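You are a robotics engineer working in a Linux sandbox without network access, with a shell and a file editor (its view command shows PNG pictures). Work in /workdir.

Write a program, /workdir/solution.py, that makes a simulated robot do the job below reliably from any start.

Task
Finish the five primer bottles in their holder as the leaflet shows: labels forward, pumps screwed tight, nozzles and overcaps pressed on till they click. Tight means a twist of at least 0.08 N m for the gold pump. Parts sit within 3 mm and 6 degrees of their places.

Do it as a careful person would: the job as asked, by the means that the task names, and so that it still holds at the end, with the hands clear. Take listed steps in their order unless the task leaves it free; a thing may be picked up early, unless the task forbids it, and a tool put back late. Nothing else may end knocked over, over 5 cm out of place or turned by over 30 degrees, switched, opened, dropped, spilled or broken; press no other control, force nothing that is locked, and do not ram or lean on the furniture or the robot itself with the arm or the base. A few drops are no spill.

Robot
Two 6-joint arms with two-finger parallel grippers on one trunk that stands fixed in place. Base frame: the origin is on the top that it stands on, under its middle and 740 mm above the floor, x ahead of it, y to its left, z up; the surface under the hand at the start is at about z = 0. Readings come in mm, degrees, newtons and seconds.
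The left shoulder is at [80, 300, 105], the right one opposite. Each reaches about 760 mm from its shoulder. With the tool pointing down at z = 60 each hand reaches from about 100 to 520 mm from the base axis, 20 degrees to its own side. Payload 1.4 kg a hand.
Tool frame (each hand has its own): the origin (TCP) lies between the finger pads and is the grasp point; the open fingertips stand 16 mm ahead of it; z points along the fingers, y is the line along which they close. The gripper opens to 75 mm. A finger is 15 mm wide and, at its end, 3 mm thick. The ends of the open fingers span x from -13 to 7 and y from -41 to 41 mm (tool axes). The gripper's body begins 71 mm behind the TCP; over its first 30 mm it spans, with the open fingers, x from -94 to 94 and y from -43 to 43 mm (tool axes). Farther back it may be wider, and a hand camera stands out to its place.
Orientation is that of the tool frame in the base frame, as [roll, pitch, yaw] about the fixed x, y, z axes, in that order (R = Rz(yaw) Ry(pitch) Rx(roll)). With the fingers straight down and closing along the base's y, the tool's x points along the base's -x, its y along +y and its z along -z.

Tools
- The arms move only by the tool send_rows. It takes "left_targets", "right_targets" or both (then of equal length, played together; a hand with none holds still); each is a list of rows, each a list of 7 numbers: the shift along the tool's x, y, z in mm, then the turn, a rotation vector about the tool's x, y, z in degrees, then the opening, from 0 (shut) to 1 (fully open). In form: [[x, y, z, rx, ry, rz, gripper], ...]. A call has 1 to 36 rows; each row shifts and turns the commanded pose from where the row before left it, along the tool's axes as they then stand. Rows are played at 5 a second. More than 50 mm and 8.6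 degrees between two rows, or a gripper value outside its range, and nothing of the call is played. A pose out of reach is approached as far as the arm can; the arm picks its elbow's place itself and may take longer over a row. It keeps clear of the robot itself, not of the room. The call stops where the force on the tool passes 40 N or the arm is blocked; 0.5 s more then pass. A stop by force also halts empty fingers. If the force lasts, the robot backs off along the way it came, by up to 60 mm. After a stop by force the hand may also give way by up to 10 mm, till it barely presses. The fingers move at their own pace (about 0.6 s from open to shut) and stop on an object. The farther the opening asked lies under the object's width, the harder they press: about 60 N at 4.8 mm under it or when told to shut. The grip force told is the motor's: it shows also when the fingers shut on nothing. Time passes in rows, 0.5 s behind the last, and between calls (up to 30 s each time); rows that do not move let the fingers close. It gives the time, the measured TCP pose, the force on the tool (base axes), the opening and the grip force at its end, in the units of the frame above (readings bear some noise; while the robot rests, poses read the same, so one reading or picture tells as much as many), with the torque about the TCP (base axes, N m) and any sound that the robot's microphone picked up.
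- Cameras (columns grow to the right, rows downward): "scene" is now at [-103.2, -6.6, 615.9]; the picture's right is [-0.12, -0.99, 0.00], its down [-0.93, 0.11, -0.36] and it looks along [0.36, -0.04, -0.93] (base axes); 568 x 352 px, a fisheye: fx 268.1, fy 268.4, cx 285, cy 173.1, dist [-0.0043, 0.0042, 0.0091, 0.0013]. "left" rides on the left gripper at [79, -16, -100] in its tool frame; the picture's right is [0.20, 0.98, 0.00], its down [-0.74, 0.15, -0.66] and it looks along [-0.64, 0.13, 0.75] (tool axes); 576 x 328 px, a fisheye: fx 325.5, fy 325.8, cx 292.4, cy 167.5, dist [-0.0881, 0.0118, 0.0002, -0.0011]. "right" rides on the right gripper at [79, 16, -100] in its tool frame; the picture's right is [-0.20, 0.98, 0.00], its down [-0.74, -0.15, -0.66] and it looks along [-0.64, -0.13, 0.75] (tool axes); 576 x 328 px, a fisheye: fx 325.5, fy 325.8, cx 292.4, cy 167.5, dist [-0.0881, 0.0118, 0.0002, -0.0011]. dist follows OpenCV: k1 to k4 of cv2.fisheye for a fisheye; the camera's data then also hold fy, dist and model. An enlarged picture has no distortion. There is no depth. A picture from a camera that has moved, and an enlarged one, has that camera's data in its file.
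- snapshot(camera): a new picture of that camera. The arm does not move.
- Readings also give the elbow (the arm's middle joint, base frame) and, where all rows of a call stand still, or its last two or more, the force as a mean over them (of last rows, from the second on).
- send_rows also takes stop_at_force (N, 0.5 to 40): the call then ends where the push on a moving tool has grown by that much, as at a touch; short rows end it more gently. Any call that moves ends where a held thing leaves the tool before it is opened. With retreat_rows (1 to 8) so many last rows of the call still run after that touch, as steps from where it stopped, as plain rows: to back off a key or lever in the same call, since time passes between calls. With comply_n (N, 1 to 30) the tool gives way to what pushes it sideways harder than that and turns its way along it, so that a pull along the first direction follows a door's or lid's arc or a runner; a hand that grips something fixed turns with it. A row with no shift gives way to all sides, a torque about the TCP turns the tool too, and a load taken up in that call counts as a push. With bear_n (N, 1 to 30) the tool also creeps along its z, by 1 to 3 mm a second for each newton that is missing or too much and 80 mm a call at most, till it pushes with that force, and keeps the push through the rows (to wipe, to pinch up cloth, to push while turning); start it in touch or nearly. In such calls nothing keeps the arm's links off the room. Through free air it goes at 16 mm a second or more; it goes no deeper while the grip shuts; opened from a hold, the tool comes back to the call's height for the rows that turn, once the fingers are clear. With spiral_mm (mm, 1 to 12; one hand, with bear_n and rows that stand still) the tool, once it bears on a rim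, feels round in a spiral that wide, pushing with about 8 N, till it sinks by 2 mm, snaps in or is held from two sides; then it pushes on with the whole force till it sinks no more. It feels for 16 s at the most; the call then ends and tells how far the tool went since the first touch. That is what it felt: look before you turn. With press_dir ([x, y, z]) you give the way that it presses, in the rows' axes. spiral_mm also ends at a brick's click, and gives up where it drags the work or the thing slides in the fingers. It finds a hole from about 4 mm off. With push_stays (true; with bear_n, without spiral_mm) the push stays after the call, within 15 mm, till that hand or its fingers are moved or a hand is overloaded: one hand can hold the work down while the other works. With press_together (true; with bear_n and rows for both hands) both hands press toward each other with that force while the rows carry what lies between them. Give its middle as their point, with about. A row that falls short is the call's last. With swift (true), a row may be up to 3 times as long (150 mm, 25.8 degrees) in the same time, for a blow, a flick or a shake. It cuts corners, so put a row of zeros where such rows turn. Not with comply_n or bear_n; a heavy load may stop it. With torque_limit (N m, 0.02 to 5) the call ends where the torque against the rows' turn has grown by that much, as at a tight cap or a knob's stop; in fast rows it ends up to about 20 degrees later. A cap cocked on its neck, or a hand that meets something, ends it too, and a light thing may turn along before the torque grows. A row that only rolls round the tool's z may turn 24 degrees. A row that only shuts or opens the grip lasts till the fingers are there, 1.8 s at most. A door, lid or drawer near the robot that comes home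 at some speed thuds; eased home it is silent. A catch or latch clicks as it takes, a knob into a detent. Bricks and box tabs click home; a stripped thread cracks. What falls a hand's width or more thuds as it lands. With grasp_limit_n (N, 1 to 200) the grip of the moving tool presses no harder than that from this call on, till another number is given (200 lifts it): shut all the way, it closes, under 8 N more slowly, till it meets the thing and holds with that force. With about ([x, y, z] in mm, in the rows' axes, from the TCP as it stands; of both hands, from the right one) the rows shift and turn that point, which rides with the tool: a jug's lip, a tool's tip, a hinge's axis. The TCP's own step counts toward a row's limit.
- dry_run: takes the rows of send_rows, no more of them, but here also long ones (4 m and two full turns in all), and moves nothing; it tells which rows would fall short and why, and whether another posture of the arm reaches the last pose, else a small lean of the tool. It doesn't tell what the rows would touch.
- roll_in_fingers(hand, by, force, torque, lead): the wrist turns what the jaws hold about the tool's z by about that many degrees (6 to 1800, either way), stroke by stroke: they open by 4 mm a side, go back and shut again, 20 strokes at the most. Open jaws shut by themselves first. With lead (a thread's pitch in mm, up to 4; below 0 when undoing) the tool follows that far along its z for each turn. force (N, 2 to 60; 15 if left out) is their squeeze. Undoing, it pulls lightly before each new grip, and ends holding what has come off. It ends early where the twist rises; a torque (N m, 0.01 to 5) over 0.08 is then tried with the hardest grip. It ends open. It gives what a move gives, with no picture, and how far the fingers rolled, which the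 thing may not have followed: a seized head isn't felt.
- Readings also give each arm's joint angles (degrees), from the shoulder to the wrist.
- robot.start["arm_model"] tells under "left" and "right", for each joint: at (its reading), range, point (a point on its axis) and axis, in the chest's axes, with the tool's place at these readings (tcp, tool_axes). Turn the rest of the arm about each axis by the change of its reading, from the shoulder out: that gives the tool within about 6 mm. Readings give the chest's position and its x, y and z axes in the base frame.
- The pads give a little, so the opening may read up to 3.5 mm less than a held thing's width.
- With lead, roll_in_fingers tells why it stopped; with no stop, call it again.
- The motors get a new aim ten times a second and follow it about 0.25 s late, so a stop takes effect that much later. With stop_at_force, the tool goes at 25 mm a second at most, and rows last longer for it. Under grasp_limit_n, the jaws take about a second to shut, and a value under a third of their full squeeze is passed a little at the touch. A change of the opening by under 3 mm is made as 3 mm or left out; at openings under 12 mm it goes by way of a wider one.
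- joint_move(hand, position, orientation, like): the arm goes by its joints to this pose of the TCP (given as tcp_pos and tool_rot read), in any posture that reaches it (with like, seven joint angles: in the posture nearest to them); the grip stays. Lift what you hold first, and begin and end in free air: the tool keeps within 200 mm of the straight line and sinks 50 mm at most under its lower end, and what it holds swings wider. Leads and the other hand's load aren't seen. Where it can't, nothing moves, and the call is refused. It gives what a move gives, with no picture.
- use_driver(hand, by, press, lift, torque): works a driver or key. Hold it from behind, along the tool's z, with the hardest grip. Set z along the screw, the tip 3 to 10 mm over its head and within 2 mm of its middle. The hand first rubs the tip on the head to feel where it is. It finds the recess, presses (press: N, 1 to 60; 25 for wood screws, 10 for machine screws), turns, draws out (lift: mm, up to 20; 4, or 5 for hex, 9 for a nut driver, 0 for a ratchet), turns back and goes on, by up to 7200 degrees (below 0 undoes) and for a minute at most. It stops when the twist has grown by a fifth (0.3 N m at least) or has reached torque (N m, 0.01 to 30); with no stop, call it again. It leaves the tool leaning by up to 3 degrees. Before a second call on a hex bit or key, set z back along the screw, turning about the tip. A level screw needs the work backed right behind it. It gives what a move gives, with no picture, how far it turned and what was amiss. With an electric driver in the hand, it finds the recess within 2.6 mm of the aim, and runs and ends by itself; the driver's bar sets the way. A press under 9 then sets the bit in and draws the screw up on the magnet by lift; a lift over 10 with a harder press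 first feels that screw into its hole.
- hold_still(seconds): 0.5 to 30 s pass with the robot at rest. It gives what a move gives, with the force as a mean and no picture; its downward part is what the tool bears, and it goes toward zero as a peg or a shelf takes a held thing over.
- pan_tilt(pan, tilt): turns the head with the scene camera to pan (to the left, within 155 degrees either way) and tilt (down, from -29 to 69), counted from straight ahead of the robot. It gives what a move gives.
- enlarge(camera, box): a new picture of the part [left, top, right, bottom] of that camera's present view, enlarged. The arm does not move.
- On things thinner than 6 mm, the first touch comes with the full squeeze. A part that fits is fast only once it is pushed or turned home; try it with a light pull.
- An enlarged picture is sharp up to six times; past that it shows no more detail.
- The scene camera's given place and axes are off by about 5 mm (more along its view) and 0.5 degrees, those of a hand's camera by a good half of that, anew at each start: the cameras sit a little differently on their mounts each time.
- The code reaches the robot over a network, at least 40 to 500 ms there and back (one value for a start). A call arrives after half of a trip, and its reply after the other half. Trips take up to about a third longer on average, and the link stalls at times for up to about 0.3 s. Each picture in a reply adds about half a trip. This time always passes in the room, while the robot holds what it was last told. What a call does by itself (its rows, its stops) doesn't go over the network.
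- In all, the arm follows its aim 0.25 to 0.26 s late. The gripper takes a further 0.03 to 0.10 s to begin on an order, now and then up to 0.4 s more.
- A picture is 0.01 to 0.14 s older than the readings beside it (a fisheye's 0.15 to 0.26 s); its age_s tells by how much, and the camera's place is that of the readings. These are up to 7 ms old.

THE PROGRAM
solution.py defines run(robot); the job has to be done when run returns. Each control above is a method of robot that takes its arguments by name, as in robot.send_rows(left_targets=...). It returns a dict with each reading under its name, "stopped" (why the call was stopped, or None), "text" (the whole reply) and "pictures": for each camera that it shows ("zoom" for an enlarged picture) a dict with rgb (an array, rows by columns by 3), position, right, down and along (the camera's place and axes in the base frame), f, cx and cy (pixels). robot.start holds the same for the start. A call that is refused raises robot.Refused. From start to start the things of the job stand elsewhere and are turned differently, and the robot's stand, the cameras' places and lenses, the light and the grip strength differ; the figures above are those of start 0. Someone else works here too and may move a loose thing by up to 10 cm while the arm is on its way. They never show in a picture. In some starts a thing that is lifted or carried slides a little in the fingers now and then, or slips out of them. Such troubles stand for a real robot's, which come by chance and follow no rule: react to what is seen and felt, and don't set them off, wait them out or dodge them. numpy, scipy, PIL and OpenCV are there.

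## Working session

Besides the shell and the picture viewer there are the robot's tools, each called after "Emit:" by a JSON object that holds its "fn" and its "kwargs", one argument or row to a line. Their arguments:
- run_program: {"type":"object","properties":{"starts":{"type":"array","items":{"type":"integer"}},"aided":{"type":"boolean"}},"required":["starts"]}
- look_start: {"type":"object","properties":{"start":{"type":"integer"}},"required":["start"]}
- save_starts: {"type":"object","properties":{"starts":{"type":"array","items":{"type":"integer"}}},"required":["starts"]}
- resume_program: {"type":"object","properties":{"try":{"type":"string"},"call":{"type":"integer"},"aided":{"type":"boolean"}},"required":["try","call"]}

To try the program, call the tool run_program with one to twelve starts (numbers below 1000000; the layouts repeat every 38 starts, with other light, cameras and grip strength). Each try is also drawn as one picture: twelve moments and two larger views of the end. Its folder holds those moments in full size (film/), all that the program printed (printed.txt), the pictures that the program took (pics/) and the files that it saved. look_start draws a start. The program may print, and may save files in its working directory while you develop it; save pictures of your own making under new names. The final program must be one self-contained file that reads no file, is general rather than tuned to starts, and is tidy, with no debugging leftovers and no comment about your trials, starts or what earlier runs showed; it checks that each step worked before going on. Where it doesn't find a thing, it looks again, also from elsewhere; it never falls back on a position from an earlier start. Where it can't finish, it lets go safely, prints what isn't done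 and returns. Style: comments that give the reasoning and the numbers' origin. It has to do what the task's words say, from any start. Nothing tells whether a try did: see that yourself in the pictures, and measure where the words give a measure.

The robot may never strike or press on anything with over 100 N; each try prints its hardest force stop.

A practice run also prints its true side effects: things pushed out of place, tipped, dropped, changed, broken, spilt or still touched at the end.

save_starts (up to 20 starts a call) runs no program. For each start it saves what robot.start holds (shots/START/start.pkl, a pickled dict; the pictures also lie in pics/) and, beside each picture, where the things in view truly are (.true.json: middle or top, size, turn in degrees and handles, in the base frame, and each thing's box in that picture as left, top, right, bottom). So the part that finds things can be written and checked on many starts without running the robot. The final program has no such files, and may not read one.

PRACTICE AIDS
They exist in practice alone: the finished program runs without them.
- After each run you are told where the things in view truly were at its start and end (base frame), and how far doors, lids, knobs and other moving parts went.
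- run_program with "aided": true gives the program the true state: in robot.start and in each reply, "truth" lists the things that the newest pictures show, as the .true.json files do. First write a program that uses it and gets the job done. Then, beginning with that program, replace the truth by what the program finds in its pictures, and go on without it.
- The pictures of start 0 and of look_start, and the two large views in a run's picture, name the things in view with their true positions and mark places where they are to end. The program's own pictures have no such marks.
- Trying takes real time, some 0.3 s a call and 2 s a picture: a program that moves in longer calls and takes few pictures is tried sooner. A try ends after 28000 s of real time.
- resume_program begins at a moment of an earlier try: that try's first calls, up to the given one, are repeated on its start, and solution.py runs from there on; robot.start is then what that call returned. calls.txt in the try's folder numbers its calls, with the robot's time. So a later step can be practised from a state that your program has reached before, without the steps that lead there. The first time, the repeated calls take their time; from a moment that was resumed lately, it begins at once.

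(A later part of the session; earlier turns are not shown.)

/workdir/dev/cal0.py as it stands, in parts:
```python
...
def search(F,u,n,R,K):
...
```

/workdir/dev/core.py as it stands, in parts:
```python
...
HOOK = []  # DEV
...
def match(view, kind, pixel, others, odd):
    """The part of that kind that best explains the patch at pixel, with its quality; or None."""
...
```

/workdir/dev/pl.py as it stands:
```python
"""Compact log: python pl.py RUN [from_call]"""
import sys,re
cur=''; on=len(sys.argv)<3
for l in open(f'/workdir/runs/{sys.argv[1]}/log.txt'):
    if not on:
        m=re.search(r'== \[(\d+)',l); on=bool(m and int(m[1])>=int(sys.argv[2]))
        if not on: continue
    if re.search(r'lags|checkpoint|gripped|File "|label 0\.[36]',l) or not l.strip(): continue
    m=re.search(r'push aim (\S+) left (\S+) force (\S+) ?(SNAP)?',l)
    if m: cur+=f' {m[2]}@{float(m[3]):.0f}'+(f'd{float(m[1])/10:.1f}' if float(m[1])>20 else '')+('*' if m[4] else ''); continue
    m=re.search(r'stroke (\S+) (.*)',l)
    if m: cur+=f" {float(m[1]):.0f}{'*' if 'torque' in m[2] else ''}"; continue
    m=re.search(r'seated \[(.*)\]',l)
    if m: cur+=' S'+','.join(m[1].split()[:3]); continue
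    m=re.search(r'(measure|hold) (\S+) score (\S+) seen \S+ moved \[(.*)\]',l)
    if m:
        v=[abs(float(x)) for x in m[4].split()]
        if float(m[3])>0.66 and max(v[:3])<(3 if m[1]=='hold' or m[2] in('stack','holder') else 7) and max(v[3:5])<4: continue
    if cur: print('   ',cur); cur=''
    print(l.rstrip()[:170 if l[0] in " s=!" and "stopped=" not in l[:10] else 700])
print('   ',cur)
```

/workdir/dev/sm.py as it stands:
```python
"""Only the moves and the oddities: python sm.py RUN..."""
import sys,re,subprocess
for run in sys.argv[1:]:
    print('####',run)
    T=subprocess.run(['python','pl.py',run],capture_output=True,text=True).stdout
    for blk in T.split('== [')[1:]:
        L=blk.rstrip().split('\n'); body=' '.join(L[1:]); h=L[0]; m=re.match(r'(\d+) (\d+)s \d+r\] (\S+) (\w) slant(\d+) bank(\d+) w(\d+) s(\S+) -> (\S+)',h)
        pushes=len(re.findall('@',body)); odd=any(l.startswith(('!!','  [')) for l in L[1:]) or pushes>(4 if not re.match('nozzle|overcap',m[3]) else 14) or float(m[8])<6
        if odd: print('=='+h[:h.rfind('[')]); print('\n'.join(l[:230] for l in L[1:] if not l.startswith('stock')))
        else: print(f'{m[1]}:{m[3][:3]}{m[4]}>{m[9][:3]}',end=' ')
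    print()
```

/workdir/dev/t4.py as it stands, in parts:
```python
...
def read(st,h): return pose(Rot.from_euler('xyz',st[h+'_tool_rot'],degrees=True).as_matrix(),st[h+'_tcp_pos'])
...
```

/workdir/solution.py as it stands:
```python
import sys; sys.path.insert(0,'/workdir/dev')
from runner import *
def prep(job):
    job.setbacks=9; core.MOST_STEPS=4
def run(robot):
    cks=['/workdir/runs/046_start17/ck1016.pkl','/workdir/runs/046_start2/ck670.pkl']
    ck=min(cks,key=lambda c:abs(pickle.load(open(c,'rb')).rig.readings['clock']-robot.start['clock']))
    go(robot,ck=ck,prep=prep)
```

```bash
cd /workdir; cp dev/wrapper.py solution.py; cat solution.py
```

```text
import sys; sys.path.insert(0,'/workdir/dev')
from runner import *
def run(robot): go(robot)
```

Emit:
{"fn": "run_program", "kwargs": {
  "starts": [2,55,49,53]
}}

```text
start 2: the program ran to its end; ended at 1912 s after 1226 calls; force stops 0; side effects: none; picture: runs/049_start2/film.png
truly, at the start (base frame, mm): green primer bottle middle [221.0, 301.0, 38.0], turned -141.0 degrees; yellow primer bottle middle [354.0, 171.0, 38.0], turned -74.0 degrees; orange primer bottle middle [169.0, 143.0, 38.0], turned -46.0 degrees; pink primer bottle middle [380.0, 93.0, 38.0], turned 50.0 degrees; purple primer bottle middle [168.0, 54.0, 38.0], turned 17.0 degrees; gold pump middle [171.0, -92.0, 12.0], turned 144.0 degrees; white nozzle middle [358.0, -38.0, 7.0], turned 173.0 degrees; round overcap middle [134.0, -428.0, 15.0], turned 128.0 degrees; gold pump middle [273.0, -452.0, 12.0], turned -38.0 degrees; white nozzle middle [473.0, -63.0, 7.0], turned -166.0 degrees; round overcap middle [514.0, -345.0, 15.0], turned 165.0 degrees; gold pump middle [160.0, -288.0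, 12.0], turned 125.0 degrees; white nozzle middle [421.0, -144.0, 7.0], turned 167.0 degrees; round overcap middle [416.0, -188.0, 15.0], turned 153.0 degrees; gold pump middle [298.0, -218.0, 21.0], turned -153.0 degrees; round overcap middle [504.0, -217.0, 15.0], turned 91.0 degrees
truly, at the end (base frame, mm): green primer bottle middle [302.0, 71.0, 44.0], turned 90.0 degrees; yellow primer bottle middle [301.0, 10.0, 44.0], turned -90.0 degrees; orange primer bottle middle [301.0, -50.0, 44.0], turned -89.0 degrees; pink primer bottle middle [301.0, -109.0, 44.0], turned 90.0 degrees; purple primer bottle middle [301.0, -170.0, 44.0], turned 89.0 degrees; round overcap middle [302.0, 71.0, 101.0], turned 46.0 degrees; gold pump middle [301.0, -170.0, 60.0], turned -179.0 degrees; white nozzle middle [301.0, 10.0, 103.0], turned -172.0 degrees; round overcap middle [301.0, -109.0, 101.0], turned -129.0 degrees; gold pump middle [301.0, -109.0, 60.0], turned -167.0 degrees; round overcap middle [301.0, 10.0, 101.0], turned 170.0 degrees; gold pump middle [301.0, -50.0, 60.0], turned 157.0 degrees; round overcap middle [301.0, -50.0, 101.0], turned 76.0 degrees; round overcap middle [301.0, -170.0, 101.0], turned 120.0 degrees
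Looking again, as the fingers did not get hold of the nozzle.
All five bottles are finished.

start 55: the program ran to its end; ended at 1935 s after 1281 calls; force stops 0; side effects: none; picture: runs/049_start55/film.png
truly, at the start (base frame, mm): green primer bottle middle [333.0, 646.0, 38.0], turned -136.0 degrees; yellow primer bottle middle [372.0, 341.0, 38.0], turned -54.0 degrees; orange primer bottle middle [188.0, 469.0, 38.0], turned 70.0 degrees; pink primer bottle middle [312.0, 574.0, 38.0], turned -37.0 degrees; purple primer bottle middle [390.0, 415.0, 38.0], turned 90.0 degrees; gold pump middle [390.0, -3.0, 12.0], turned 62.0 degrees; round overcap middle [409.0, -137.0, 15.0], turned 94.0 degrees; gold pump middle [483.0, -64.0, 13.0], turned 177.0 degrees; round overcap middle [30.0, 94.0, 15.0], turned -89.0 degrees; gold pump middle [207.0, 145.0, 12.0], turned 90.0 degrees; white nozzle middle [374.0, 269.0, 7.0], turned -161.0 degrees; round overcap middle [442.0, 226.0, 15.0], turned 41.0 degrees; gold pump middle [209.0, 90.0, 12.0], turned 168.0 degrees; white nozzle middle [435.0, 275.0, 7.0], turned -156.0 degrees; round overcap middle [193.0, -50.0, 15.0], turned 19.0 degrees; gold pump middle [481.0, -117.0, 12.0], turned 23.0 degrees
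truly, at the end (base frame, mm): green primer bottle middle [301.0, 420.0, 44.0], turned -90.0 degrees; yellow primer bottle middle [302.0, 360.0, 44.0], turned -90.0 degrees; orange primer bottle middle [301.0, 300.0, 44.0], turned -90.0 degrees; pink primer bottle middle [301.0, 240.0, 44.0], turned 91.0 degrees; purple primer bottle middle [301.0, 180.0, 44.0], turned -90.0 degrees; gold pump middle [301.0, 240.0, 60.0], turned -136.0 degrees; round overcap middle [301.0, 180.0, 101.0], turned 161.0 degrees; gold pump middle [301.0, 300.0, 60.0], turned -130.0 degrees; round overcap middle [302.0, 360.0, 101.0], turned -32.0 degrees; white nozzle middle [301.0, 240.0, 103.0], turned -92.0 degrees; round overcap middle [301.0, 420.0, 101.0], turned -18.0 degrees; white nozzle middle [301.0, 300.0, 103.0], turned 155.0 degrees; round overcap middle [301.0, 240.0, 101.0], turned 80.0 degrees; gold pump middle [301.0, 180.0, 60.0], turned -147.0 degrees; round overcap middle [301.0, 300.0, 101.0], turned 158.0 degrees; header card middle [433.0, -300.0, 72.0], turned -90.0 degrees
Looking again, as the left hand was stopped.
Looking again, as no overcap can be taken.
All five bottles are finished.

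start 49: the program ran to its end; ended at 1691 s after 1065 calls; force stops 0; side effects: none; picture: runs/049_start49/film.png
truly, at the start (base frame, mm): green primer bottle middle [317.0, 446.0, 38.0], turned 74.0 degrees; yellow primer bottle middle [192.0, 420.0, 38.0], turned 139.0 degrees; orange primer bottle middle [278.0, 552.0, 38.0], turned 38.0 degrees; pink primer bottle middle [157.0, 285.0, 38.0], turned 58.0 degrees; purple primer bottle middle [424.0, 161.0, 38.0], turned -161.0 degrees; gold pump middle [581.0, -22.0, 12.0], turned -105.0 degrees; white nozzle middle [371.0, 167.0, 7.0], turned 157.0 degrees; round overcap middle [104.0, -15.0, 15.0], turned -36.0 degrees; gold pump middle [99.0, -76.0, 12.0], turned 140.0 degrees; round overcap middle [202.0, -129.0, 15.0], turned 70.0 degrees; gold pump middle [341.0, -3.0, 12.0], turned 85.0 degrees; white nozzle middle [406.0, 4.0, 7.0], turned -90.0 degrees; round overcap middle [637.0, -16.0, 15.0], turned -132.0 degrees; gold pump middle [408.0, 209.0, 12.0], turned 75.0 degrees; white nozzle middle [157.0, 23.0, 7.0], turned -55.0 degrees; round overcap middle [394.0, 81.0, 15.0], turned -7.0 degrees
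truly, at the end (base frame, mm): green primer bottle middle [302.0, 320.0, 44.0], turned 90.0 degrees; yellow primer bottle middle [301.0, 260.0, 44.0], turned 91.0 degrees; orange primer bottle middle [302.0, 199.0, 44.0], turned -90.0 degrees; pink primer bottle middle [301.0, 140.0, 44.0], turned -89.0 degrees; purple primer bottle middle [301.0, 80.0, 44.0], turned 90.0 degrees; gold pump middle [301.0, 140.0, 60.0], turned 169.0 degrees; white nozzle middle [301.0, 260.0, 103.0], turned 164.0 degrees; round overcap middle [302.0, 199.0, 101.0], turned 22.0 degrees; gold pump middle [301.0, 80.0, 60.0], turned 168.0 degrees; round overcap middle [301.0, 80.0, 101.0], turned 99.0 degrees; gold pump middle [301.0, 260.0, 60.0], turned -166.0 degrees; white nozzle middle [301.0, 81.0, 103.0], turned -62.0 degrees; round overcap middle [301.0, 140.0, 101.0], turned -130.0 degrees; gold pump middle [302.0, 320.0, 60.0], turned 151.0 degrees; round overcap middle [301.0, 260.0, 101.0], turned 64.0 degrees; gold pump middle [302.0, 199.0, 60.0], turned -157.0 degrees
Looking again, as the pump is not where it should be.
All five bottles are finished.

start 53: the program ran to its end; ended at 2007 s after 1159 calls; force stops 0; side effects: none; picture: runs/049_start53/film.png
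truly, at the start (base frame, mm): green primer bottle middle [109.0, -104.0, 38.0], turned 76.0 degrees; yellow primer bottle middle [465.0, -118.0, 38.0], turned -176.0 degrees; orange primer bottle middle [281.0, 75.0, 38.0], turned 129.0 degrees; pink primer bottle middle [168.0, -64.0, 38.0], turned 149.0 degrees; purple primer bottle middle [378.0, 122.0, 38.0], turned 133.0 degrees; white nozzle middle [363.0, -10.0, 7.0], turned -35.0 degrees; round overcap middle [357.0, -274.0, 15.0], turned 98.0 degrees; gold pump middle [193.0, -336.0, 12.0], turned -61.0 degrees; white nozzle middle [380.0, -330.0, 7.0], turned -110.0 degrees; round overcap middle [156.0, -201.0, 15.0], turned 162.0 degrees; gold pump middle [244.0, -391.0, 12.0], turned -118.0 degrees; white nozzle middle [499.0, -249.0, 7.0], turned -95.0 degrees; round overcap middle [173.0, -515.0, 15.0], turned -76.0 degrees; gold pump middle [182.0, -246.0, 12.0], turned 132.0 degrees; round overcap middle [456.0, -298.0, 15.0], turned 124.0 degrees; gold pump middle [390.0, -166.0, 12.0], turned 163.0 degrees
truly, at the end (base frame, mm): green primer bottle middle [301.0, -80.0, 44.0], turned 90.0 degrees; yellow primer bottle middle [301.0, -140.0, 44.0], turned -90.0 degrees; orange primer bottle middle [301.0, -200.0, 44.0], turned 89.0 degrees; pink primer bottle middle [301.0, -259.0, 44.0], turned -90.0 degrees; purple primer bottle middle [301.0, -321.0, 44.0], turned 90.0 degrees; gold pump middle [301.0, -259.0, 60.0], turned -131.0 degrees; white nozzle middle [301.0, -80.0, 103.0], turned -82.0 degrees; round overcap middle [301.0, -200.0, 101.0], turned 121.0 degrees; gold pump middle [301.0, -200.0, 60.0], turned -107.0 degrees; round overcap middle [301.0, -80.0, 101.0], turned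 -164.0 degrees; gold pump middle [301.0, -321.0, 60.0], turned 172.0 degrees; round overcap middle [301.0, -321.0, 101.0], turned -45.0 degrees; gold pump middle [301.0, -140.0, 60.0], turned 152.0 degrees; round overcap middle [301.0, -259.0, 101.0], turned -166.0 degrees; gold pump middle [301.0, -80.0, 60.0], turned 178.0 degrees; round overcap middle [301.0, -140.0, 101.0], turned -136.0 degrees
All five bottles are finished.
```

```bash
cd /workdir/dev; python sm.py 049_start2 049_start55 049_start49 049_start53 | grep -v '^== .*s\(9\|1[01]\)\.[0-9] -> [0-4] ' | cut -c1-260 | head -90
```

```text
#### 049_start2
124:grel>0 147:yell>1 175:oral>2 204:pinl>3 240:purr>4 291:pumr>4 347:pumr>pum 367:pumr>0 438:pumr>pum 464:puml>1 ==539 900s 991r] pump(297,-222,21|110) r slant12 bank11 w4 s6.3 -> pump(150,-60,12|90) 
  [553] hold pump score 0.88 seen 0.46 moved [-2.7 -0.1  5.9  0.   4.8  0.3]
  [556] hold pump score 0.88 seen 0.47 moved [ 1.1  0.2 -5.2  0.1 -7.4 -0.3]
563:pumr>2 ==634 1070s 1172r] pump(157,-292,12|90) r slant39 bank38 w5 s2.9 -> pump(150,-120,12|90) 

660:puml>3 726:nozr>0 ==761 1292s 1418r] nozzle(473,-68,7|0) r slant15 bank0 w16 s11.3 -> 1 
!! [771 1304s 1429r] the fingers did not get hold of the nozzle | stopped=None
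844:nozr>1 881:nozr>2 910:nozr>3 945:over>ove ==968 1601s 1757r] nozzle(120,-390,7|0) r slant22 bank0 w16 s5.1 -> nozzle(165,-150,7|0) 

992:nozr>4 1024:over>0 1064:over>1 1103:over>2 1142:over>3 1175:over>4 
#### 049_start55
==144 203s 228r] green(331,648,38|0) l slant15 bank0 w34 s11.6 -> 0 
  [163] hold green score 0.83 seen 0.53 moved [ 0.  -0.1  3.4  0.3  0.6 -0.7]
     14.7@-0 3.9@1 -1.3@5 S-0.,0.7,0.8
==173 245s 274r] yellow(371,342,38|0) l slant0 bank0 w34 s11.7 -> 1 
  [174] measure purple score 0.53 seen 0.16 moved [ 0.5  1.6  0.  -0.   0.   1. ]
     17.2@2 11.2@1 -0.4@4 S0.2,-0.7,0.1
204:oral>2 231:pinl>3 ==256 378s 442r] purple(389,416,38|0) l slant7 bank0 w34 s11.7 -> 4 
     16.2@2 5.6@1 -1.2@4 S-0.2,0.4,-0.2
  [286] label 0.5014782
  [289] label 0.51527756
  [292] label 0.47147912
  [295] label 0.52385217
300:puml>0 365:puml>pum 387:puml>1 456:puml>pum ==480 750s 819r] pump(270,-90,12|90) l slant45 bank0 w25 s10.0 -> 3 
  [495] measure stack score 0.82 seen 0.13 moved [ 3.9  0.3 -0.   0.  -0.5  0. ]
     4.4@1 -2.6@2 189 189 189 175* 5*
544:puml>pum 572:puml>4 638:puml>pum 660:puml>2 729:nozl>0 762:nozl>2 794:nozl>3 832:nozl>4 ==860 1354s 1500r] nozzle(106,381,7|0) l slant20 bank0 w16 s2.2 -> nozzle(330,-30,7|0) 
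!! [865 1358s 1505r] the left hand was stopped | stopped=out of reach left hand out of reach, approached as far as the arm can: row 1 (row 1: the arm would meet the robot
==977 1540s 1714r] nozzle(106,381,7|0) l slant25 bank0 w16 s1.1 -> nozzle(150,90,7|0) 
  [989] hold nozzle score 0.98 seen 0.63 moved [ -1.5   0.3   0.   -0.1 -11.   -0.5]
997:nozl>1 1032:ovel>0 1064:ovel>2 1098:ovel>3 ==1132 1742s 1933r] overcap(408,-135,15|0) l slant45 bank0 w25 s10.8 -> 4 
     4.8@1 0.8@4 0.2@4d2.6 0.1@6d2.8 -0.5@6d2.8 -1.7@9d2.8* S0.2,-0.3,-0.6
!! [1163 1778s 1976r] no overcap can be taken | stopped=None 1.51 times; it has an f, cx and cy of its own
  [1171] measure overcap score 0.37 seen 0.81 moved [ -0.4  -0.3 -13.9  -1.6   1.8  -0. ]
  [1174] measure overcap score 0.30 seen 1.00 moved [ 0.5 -0.1  1.3  0.6  4.   0.3]
  [1177] measure overcap score 0.47 seen 0.86 moved [ -0.2   0.4 -14.5   1.9   0.8  -0. ]
==1228 1882s 2072r] overcap(28,95,13|90) r slant19 bank12 w25 s4.7 -> overcap(180,-75,12|90) 
  [1229] measure overcap score 0.22 seen 1.00 moved [-1.3  0.8  0.  -0.  -0.  -5.2]
==1233 1892s 2081r] overcap(28,94,15|0) l slant45 bank0 w25 s9.9 -> 1 
     3.9@2 0.7@2 0.1@4 0.2@2d3.8 -0.1@5d4.0 -1.2@4d3.6 -1.3@8d2.9 -2.8@9*
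  [1260] measure stack score 0.40 seen 0.12 moved [ 3.9 -1.3 -2.4 -0.3 -0.1 -1.5]
     S0.2,-0.6,0.3
  [1268] label 0.55020463
  [1271] label 0.4967459
  [1274] label 0.48805243
  [1277] label 0.50630593

#### 049_start49
100:grel>0 ==128 208s 245r] yellow(192,419,38|0) l slant8 bank0 w34 s11.5 -> 1 
  [140] hold yellow score 0.97 seen 0.65 moved [ 0.8 -0.1  4.1  0.1 -0.6 -0.1]
     16.3@0 6.0@0 -0.9@4 S0.,-0.1,-0.3
==154 258s 313r] orange(279,551,38|0) l slant7 bank0 w34 s11.6 -> 2 
  [163] hold orange score 0.97 seen 0.48 moved [ 0.5 -0.1 21.8 -0.4 -0.8  0. ]
     14.9@-2 7.6@0 0.4@4 S0.3,-0.7,-0.
181:purl>4 ==208 369s 462r] pink(157,284,38|0) l slant30 bank0 w34 s5.2 -> pink(315,-195,38|0) 

==232 425s 519r] pink(316,-196,38|0) r slant22 bank0 w34 s11.5 -> 3 
     12.6@2 2.1@1 -0.3@4
  [262] measure holder score 0.64 seen 0.19 moved [-0.4  0.6 -0.2  0.   0.   0.1]
     S0.6,-0.3,0.
  [270] label 0.49193478
  [273] label 0.54462165
==284 482s 575r] pump(407,206,12|90) l slant30 bank0 w25 s10.0 -> 0 
  [285] measure nozzle score 0.00 seen 0.00 moved [-0.  0.  0.  0.  0. -0.]
     5.7@0 -1.7@4 189 189 189 165* 16*
349:puml>4 415:puml>2 483:pumr>pum ==508 922s 1019r] pump(286,-135,12|90) l slant45 bank0 w25 s11.1 -> 3 
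  [509] measure pump score 0.47 seen 0.28 moved [-12.3   1.4  -1.1  -0.   -0.1  -6.1]
  [509] measure pump score 0.47 seen 0.28 moved [-12.5   1.4  -1.1  -0.   -0.1  -6.2]
!! [509 922s 1021r] the pump is not where it should be | stopped=None 2.06 times; it has an f, cx and cy of its own
532:puml>3 ==605 1092s 1210r] pump(339,-5,12|90) l slant25 bank24 w4 s4.5 -> pump(150,105,12|90) 

625:puml>1 699:nozl>0 730:nozl>1 758:nozl>2 788:nozl>3 834:nozl>4 870:ovel>0 901:ovel>1 ==935 1538s 1691r] overcap(102,-16,15|0) l slant8 bank0 w25 s11.1 -> 2 
     3.7@1 0.8@2 -0.3@4 -0.7@6 -1.5@9*
  [963] measure stack score 0.62 seen 0.25 moved [ 0.3 -1.1  0.6 -0.  -0.1 -0.4]
     S0.3,0.2,-1.4
967:over>3 ==1009 1634s 1793r] overcap(201,-130,15|0) r slant22 bank0 w25 s11.5 -> 4 
     6.1@1 0.4@5 -0.2@5 -0.3@4 -0.8@4 -1.2@6 -2.2@5 -2.6@10* S0.8,-0.,-0.8
  [1053] label 0.48777455
  [1056] label 0.52283174

#### 049_start53
141:grer>0 167:yelr>1 194:orar>2 219:pinr>3 ==249 472s 537r] purple(378,123,38|0) r slant30 bank0 w34 s11.2 -> 4 
     14.2@-3 5.0@2 -0.1@8 S-0.3,-0.3,1.
  [297] label 0.5502432
  [300] label 0.54072386
302:puml>0 ==398 728s 790r] pump(182,-245,12|90) r slant36 bank36 w5 s5.1 -> pump(150,0,12|90) 
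  [399] measure nozzle score 0.00 seen 0.00 moved [ 0.  0.  0. -0. -0.  0.]
420:puml>1 490:pumr>pum 512:puml>2 590:pumr>pum 614:pumr>3 ==681 1303s 1379r] pump(245,-393,13|90) r slant22 bank16 w25 s5.0 -> pump(240,90,12|90) 
```

```bash
cd /workdir/runs/049_start55; awk '/\[860 /,/\[997 /' log.txt | cut -c1-260 | grep -v File | head -30; echo; awk '/\[1163 /,/\[1233 /' log.txt | cut -c1-260 | grep -v File| head -30; awk '$1>=866 && $1<=977 {print $2}' calls.txt | sort | uniq -c; sed -n 870,873p calls.txt | cut -c1-200; grep stock log.txt | cut -c1-1000 | grep -o "overcap([23][0-9],[0-9]*,[0-9|]*)[0-9.]*"
```

```text
== [860 1354s 1500r] nozzle(106,381,7|0) l slant20 bank0 w16 s2.2 -> nozzle(330,-30,7|0) [3, 2, 3, 3, 3]
  [861] measure nozzle score 0.92 seen 1.00 moved [ 0.  -0.8 -0.  -0.1 -0.2  0.9]
  lags 1 1 0
!! [865 1358s 1505r] the left hand was stopped | stopped=out of reach left hand out of reach, approached as far as the arm can: row 1 (row 1: the arm would meet the robot's body; short by 4.0 mm and 0.0 degrees)

checkpoint 874
stock [973 1520s 1688r] ['nozzle(106,381,7|0)0.94', 'overcap(441,228,15|0)1.00', 'overcap(295,141,13|90)0.76', 'overcap(375,134,15|0)0.85', 'overcap(193,-49,15|0)0.85', 'overcap(408,-135,15|0)0.90']
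== [977 1540s 1714r] nozzle(106,381,7|0) l slant25 bank0 w16 s1.1 -> nozzle(150,90,7|0) [3, 2, 3, 3, 3]
  [978] measure nozzle score 1.00 seen 1.00 moved [-1.   0.1 -0.  -0.  -0.   0.8]
  lags 1 1 2 2 2
  [984] gripped width 14.6 force 22.7
  [986] hold nozzle score 0.90 seen 0.62 moved [-1.   0.  -0.  -0.1 -0.8 -0.4]
  [989] hold nozzle score 0.98 seen 0.63 moved [ -1.5   0.3   0.   -0.1 -11.   -0.5]
  lags 1 1 2
checkpoint 995
== [997 1576s 1751r] nozzle(150,92,7|0) l slant8 bank0 w16 s11.3 -> 1 [3, 2, 3, 3, 3]

!! [1163 1778s 1976r] no overcap can be taken | stopped=None 1.51 times; it has an f, cx and cy of its own

checkpoint 1168
  [1171] measure stack score 0.93 seen 0.27 moved [-1.3 -0.3  0.1  0.2  0.2 -0.7]
  [1171] measure overcap score 0.37 seen 0.81 moved [ -0.4  -0.3 -13.9  -1.6   1.8  -0. ]
  [1174] measure stack score 1.00 seen 0.21 moved [-0.7 -1.   1.1 -0.   0.3 -0.8]
  [1174] measure overcap score 0.30 seen 1.00 moved [ 0.5 -0.1  1.3  0.6  4.   0.3]
  [1177] measure stack score 0.88 seen 0.27 moved [-1.1 -0.2  0.5 -0.   0.1 -0.6]
  [1177] measure overcap score 0.47 seen 0.86 moved [ -0.2   0.4 -14.5   1.9   0.8  -0. ]
checkpoint 1182
stock [1224 1861s 2051r] ['overcap(28,95,13|90)0.81']
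== [1228 1882s 2072r] overcap(28,95,13|90) r slant19 bank12 w25 s4.7 -> overcap(180,-75,12|90) [4, 3, 4, 4, 4]
  [1229] measure overcap score 0.22 seen 1.00 moved [-1.3  0.8  0.  -0.  -0.  -5.2]
  [1229] measure overcap score 0.84 seen 1.00 moved [ 0.  -0.  -0.  -0.1 -0.   0. ]
checkpoint 1229
== [1233 1892s 2081r] overcap(28,94,15|0) l slant45 bank0 w25 s9.9 -> 1 [4, 3, 4, 4, 4]
      1 1358.7
      1 1359.6
      1 1360.6
      1 1361.4
      1 1361.5
      2 1361.6
      1 1361.7
      1 1366.6
      1 1367.8
      1 1367.9
      2 1368.0
      1 1369.2
      1 1369.3
      1 1369.4
      1 1369.5
      2 1370.8
      1 1370.9
      1 1371.0
      1 1372.4
      2 1372.5
      1 1372.6
      1 1382.0
      1 1382.1
      2 1386.5
      1 1387.3
      1 1388.9
      1 1389.0
      1 1390.2
      2 1395.0
      1 1395.4
      2 1397.4
      1 1398.0
      2 1404.8
      1 1406.0
      2 1409.4
      1 1410.8
      2 1414.0
      1 1414.4
      1 1418.9
      1 1419.0
      1 1419.6
      1 1421.6
      1 1421.7
      1 1422.8
      2 1426.8
      1 1427.2
      2 1432.0
      1 1432.8
      1 1435.5
      1 1435.6
      1 1437.3
      2 1441.5
      1 1443.8
      2 1450.6
      1 1451.6
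      1 1453.6
      1 1453.7
      1 1455.1
      2 1456.9
      1 1458.7
      1 1460.0
      1 1460.1
      1 1462.0
      1 1469.0
      1 1469.1
      1 1470.6
      2 1471.8
      1 1473.6
      1 1478.2
      1 1478.3
      1 1480.5
      2 1482.5
      1 1484.2
      1 1486.9
      1 1487.0
      1 1489.2
      1 1493.4
      1 1493.5
      1 1494.3
      1 1502.1
      2 1504.1
      1 1505.9
      2 1509.1
      1 1510.7
      1 1514.9
      1 1515.0
      1 1515.7
      1 1520.1
      1 1520.2
      2 1536.5
      1 1536.6
      1 1540.0
870 1361.5 s dry_run
871 1361.6 s dry_run
872 1361.6 s dry_run
873 1361.7 s dry_run
overcap(29,95,15|0)0.71
overcap(28,95,13|90)0.81
```

```bash
cd /workdir/dev; cat build.py; cat > unused.py <<'EOF'
import ast,re,sys,collections
s=open(sys.argv[1]).read(); t=ast.parse(s)
loads=collections.Counter(); defs=[]
for n in ast.walk(t):
    if isinstance(n,ast.Name) and isinstance(n.ctx,ast.Load): loads[n.id]+=1
    elif isinstance(n,ast.Attribute) and isinstance(n.ctx,ast.Load): loads[n.attr]+=1
    elif isinstance(n,(ast.FunctionDef,ast.ClassDef)): defs.append((n.name,n.lineno))
    elif isinstance(n,ast.Name): defs.append((n.id,n.lineno))
    elif isinstance(n,ast.Attribute): defs.append((n.attr,n.lineno))
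    elif isinstance(n,ast.alias): defs.append((n.asname or n.name,0))
print('unused',[(d,l) for d,l in defs if not loads[d] and not d.startswith('_')])
for fn in ast.walk(t):
    if isinstance(fn,ast.FunctionDef):
        L={n.id for n in ast.walk(fn) if isinstance(n,ast.Name) and isinstance(n.ctx,ast.Load)}
        S={n.id for n in ast.walk(fn) if isinstance(n,ast.Name) and isinstance(n.ctx,ast.Store)}|{a.arg for a in fn.args.args}
        u=[x for x in S-L if x not in('_','self')]
        if u: print(fn.name,u)
print('long lines',[(i+1,len(l)) for i,l in enumerate(s.split('\n')) if len(l)>125])
print('words',[(i+1,l.strip()[:80]) for i,l in enumerate(s.split('\n')) if re.search(r'trace\(|DEV|HOOK|\bstart \d|trial|earlier run|debug',l)])
EOF
cat > build.py <<'EOF'
import glob,sys,re,ast
s=''.join(open(p).read() for p in sorted(glob.glob('/workdir/dev/src/p*.py')))
open('/workdir/dev/core.py','w').write(s)
if 'final' in sys.argv:
    s='\n'.join(l for l in s.split('\n') if '# DEV' not in l and not re.match(r'\s*trace\(.*\)$',l))
    s=re.sub(r'\n{4,}','\n\n\n',s); ast.parse(s)
    open('/workdir/dev/final.py','w').write(s)
EOF
python build.py final; python unused.py final.py; cat src/p1_geometry.py
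```

```text
import glob,sys
src=''.join(open(f).read() for f in sorted(glob.glob('/workdir/dev/src/p*.py'))).rstrip()+'\n'
open('/workdir/dev/core.py','w').write(src)
if 'final' in sys.argv: open('/workdir/solution.py','w').write(src)
unused [('least_squares', 0)]
long lines [(687, 126), (1026, 126), (1766, 130), (1993, 126), (2510, 126)]
words []

# ======================================================================================
# Rigid motions
# ======================================================================================

inv = np.linalg.inv
norm = np.linalg.norm
UP = np.array([0.0, 0.0, 1.0])


def shift(x=0.0, y=0.0, z=0.0):
    T = np.eye(4)
    T[:3, 3] = x, y, z
    return T


def turn(axis, degrees):
    """Rotation about 'x', 'y' or 'z'; an array of angles gives a stack of poses."""
    a = np.radians(degrees)
    i, j = {"x": (1, 2), "y": (2, 0), "z": (0, 1)}[axis]
    T = np.tile(np.eye(4), np.shape(a) + (1, 1))
    T[..., i, i] = T[..., j, j] = np.cos(a)
    T[..., j, i] = np.sin(a)
    T[..., i, j] = -np.sin(a)
    return T


def apply(T, points):
    return np.asarray(points, float) @ np.swapaxes(T[..., :3, :3], -1, -2) + (
        T[:3, 3] if T.ndim == 2 else T[..., None, :3, 3])


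def step(twist):
    """The pose given by a shift and a rotation vector."""
    T = shift(*twist[:3])
    T[:3, :3] = Rotation.from_rotvec(twist[3:], degrees=True).as_matrix()
    return T


def twist_of(T):
    return np.r_[T[:3, 3], Rotation.from_matrix(T[:3, :3]).as_rotvec(degrees=True)]


def moved(T, twist, pivot):
    """T turned about the point pivot and then shifted, both along the base's axes."""
    return shift(*pivot) @ step(twist) @ shift(*-np.asarray(pivot)) @ T


def motion_between(A, B, pivot):
    """The twist with which moved(A, twist, pivot) is B."""
    return twist_of(shift(*-np.asarray(pivot)) @ B @ inv(A) @ shift(*pivot))


def unit(v):
    return v / norm(v, axis=-1, keepdims=True)


def heading(v):
    return np.degrees(np.arctan2(v[1], v[0]))


def angle_between(a, b):
    return np.degrees(np.arccos(np.clip(unit(a) @ unit(b), -1, 1)))


def around(point, radius):
    return point + radius * np.vstack([np.eye(3), -np.eye(3)])


def raised(T, height):
    return shift(z=height) @ T


def aligned(T, direction, pivot):
    """T turned the shortest way about pivot till its z axis has that direction."""
    axis = np.cross(T[:3, 2], direction)
    axis *= angle_between(T[:3, 2], direction) / max(norm(axis), 1e-9)
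    return moved(T, np.r_[0, 0, 0, axis], pivot)


# ======================================================================================
# Shapes: every thing is a few convex pieces, used both to find it and to keep clear of it
# ======================================================================================

class Piece:
    """A convex solid, or (solid=False) a flat mark on one, of one colour."""

    def __init__(self, corners, colour, solid=True, round_=False, traced=True):
        self.corners = np.array(corners, float)
        self.colour, self.solid, self.round, self.traced = colour, solid, round_, traced
        low, high = self.corners.min(0), self.corners.max(0)
        self.middle, self.half = (low + high) / 2, (high - low) / 2
        self.radius = norm(self.corners - self.middle, axis=1).max()
        if solid:
            coarse = self.corners[::2] if round_ else self.corners
            self.planes = np.unique(ConvexHull(coarse).equations.round(5), axis=0)

    def raised(self, height):
        return Piece(self.corners + height * UP, self.colour, self.solid, self.round, self.traced)

    def distance(self, points):
        """Signed distance of points from the piece."""
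        d = abs(points - self.middle)
        if self.round:
            d = np.stack([np.hypot(d[..., 0], d[..., 1]) - self.half[0], d[..., 2] - self.half[2]], -1)
        elif len(self.planes) <= 12:
            return (points @ self.planes[:, :3].T + self.planes[:, 3]).max(-1)
        else:
            d = d - self.half
        return norm(np.maximum(d, 0), axis=-1) + np.minimum(d.max(-1), 0)

    def entry(self, eye, rays):
        """How far along each ray from eye the piece begins; infinite where it is missed."""
        result = np.full(len(rays), np.inf)
        to_middle = self.middle - eye
        near = (rays @ to_middle) ** 2 > to_middle @ to_middle - self.radius ** 2
        if near.any():
            slope = rays[near] @ self.planes[:, :3].T + 1e-12
            t = -(self.planes[:, :3] @ eye + self.planes[:, 3]) / slope
            enter = np.where(slope < 0, t, -np.inf).max(1)
            leave = np.where(slope > 0, t, np.inf).min(1)
            result[near] = np.where((enter < leave) & (enter > 0), enter, np.inf)
        return result


def ring(radius, z, x=0.0, y=0.0, n=40):
    a = np.arange(n) * 2 * np.pi / n
    return np.stack([x + radius * np.cos(a), y + radius * np.sin(a), np.full(n, z)], 1)


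def lathe(profile, colour, x=0.0, y=0.0, **options):
    """A solid of revolution through the (radius, z) points of profile."""
    return Piece(np.vstack([ring(r, z, x, y) for r, z in profile]), colour, round_=True, **options)


def disc(radius, z, colour, x=0.0, y=0.0):
    return Piece(ring(radius, z, x, y), colour, solid=False)


def box(xs, ys, zs, colour, **options):
    flat = min(len(xs), len(ys), len(zs)) == 1
    return Piece(list(itertools.product(xs, ys, zs)), colour, solid=not flat, **options)


def rounded_square(half, corner, z):
    arc = ring(corner, z, n=16)
    signs = np.repeat([(1, 1), (-1, 1), (-1, -1), (1, -1)], 5, axis=0)
    order = np.concatenate([np.arange(4 * k, 4 * k + 5) % 16 for k in range(4)])
    return arc[order] + np.c_[signs * (half - corner), np.zeros(20)]


# The sizes below were measured in enlarged pictures. A part's frame lies in the middle of
# its lower end, with z along its axis; a bottle has the same label toward +x and -x.
COLOURS = ("green", "yellow", "orange", "pink", "purple")  # the leaflet's order, left to right
PITCH, HOLDER_TOP, POCKET_FLOOR = 60.0, 25.35, 6.4


def bottle_shape(colour):
    body = [rounded_square(*row) for row in ((16.4, 2.8, 0), (17, 3.3, 0.8), (17, 3.3, 59.2), (16.3, 2.8, 60.3))]
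    return [Piece(np.vstack(body + [ring(8, 62, n=20)]), colour),
            lathe([(8, 62), (8.7, 66), (8.7, 72.5), (7.7, 75.8)], colour),
            disc(6.7, 75.8, "dark")] + [box((x,), (-13.1, 13.1), (27.7, 50.1), "light") for x in (-17, 17)]


SHAPES = {colour: bottle_shape(colour) for colour in COLOURS}
SHAPES["pump"] = [
    lathe([(12, 52.3), (12.5, 52.8), (12.5, 68.8), (12.1, 69.2)], "gold"),  # collar
    lathe([(10.2, 69.2), (10.2, 75.3), (9.6, 75.9)], "gold"),               # the step that takes the overcap
    lathe([(2.5, 75.9), (2.5, 85.4), (1.9, 86)], "white"),                  # stem
    lathe([(1.8, 34.2), (4.6, 41.4), (4.6, 52.3)], "white"),                # pump body
    lathe([(1.8, 0), (1.8, 34.2)], "white")]                                # dip tube
SHAPES["nozzle"] = [lathe([(7.95, 0), (7.95, 13), (6.9, 14)], "white")]
SHAPES["overcap"] = [lathe([(12.7, 0), (12.7, 29.3), (12.1, 30)], "dark")]
SHAPES["holder"] = [box((-31.8, 31.8), (-151.85, 151.85), (0, HOLDER_TOP), "slate"),
                    box((-12, 12), (-176, 176), (0, 7), "slate", traced=False)] + [
    box((-17.55, 17.55), (y - 17.55, y + 17.55), (HOLDER_TOP - 1.27,), "dark") for y in PITCH * np.arange(-2, 3)]
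SHAPES["rack"] = [box((-120.1, 120.1), (-20, 20), (0, 58.1), "white"),
                  box((-144, 144), (-12, 12), (0, 7), "white", traced=False)] + [
    disc(5.74, 58.1, "dark", x=x) for x in 48.0 * np.arange(-2, 3)]


class Thing:
    """Something in the room: its kind, its pose and the pieces that it is made of."""

    def __init__(self, kind, pose, pieces=None):
        self.kind, self.pose = kind, pose
        self.quality, self.ends_known = 1.0, False  # how well it matched when found; whether its open end has been made out
        self.pieces = SHAPES[kind] if pieces is None else pieces
        corners = np.vstack([piece.corners for piece in self.pieces])
        self.local_middle = (corners.min(0) + corners.max(0)) / 2
        self.radius = norm(corners - self.local_middle, axis=1).max()
        self.skin = np.vstack([piece.corners[::5 if piece.round else 2] for piece in self.pieces if piece.solid])

    @property
    def middle(self):
        return apply(self.pose, self.local_middle)

    @property
    def axis(self):
        return self.pose[:3, 2]

    def point(self, height):
        """The point of its axis at that height over its lower end."""
        return apply(self.pose, (0, 0, height))

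    def corners(self):
        return apply(self.pose, np.vstack([piece.corners for piece in self.pieces]))

    def distance(self, points):
        local = apply(inv(self.pose), points)
        return np.min([piece.distance(local) for piece in self.pieces if piece.solid], axis=0)

    def at(self, pose):
        """A copy of it in another pose."""
        other = object.__new__(Thing)
        other.__dict__.update(self.__dict__, pose=pose)
        return other
```

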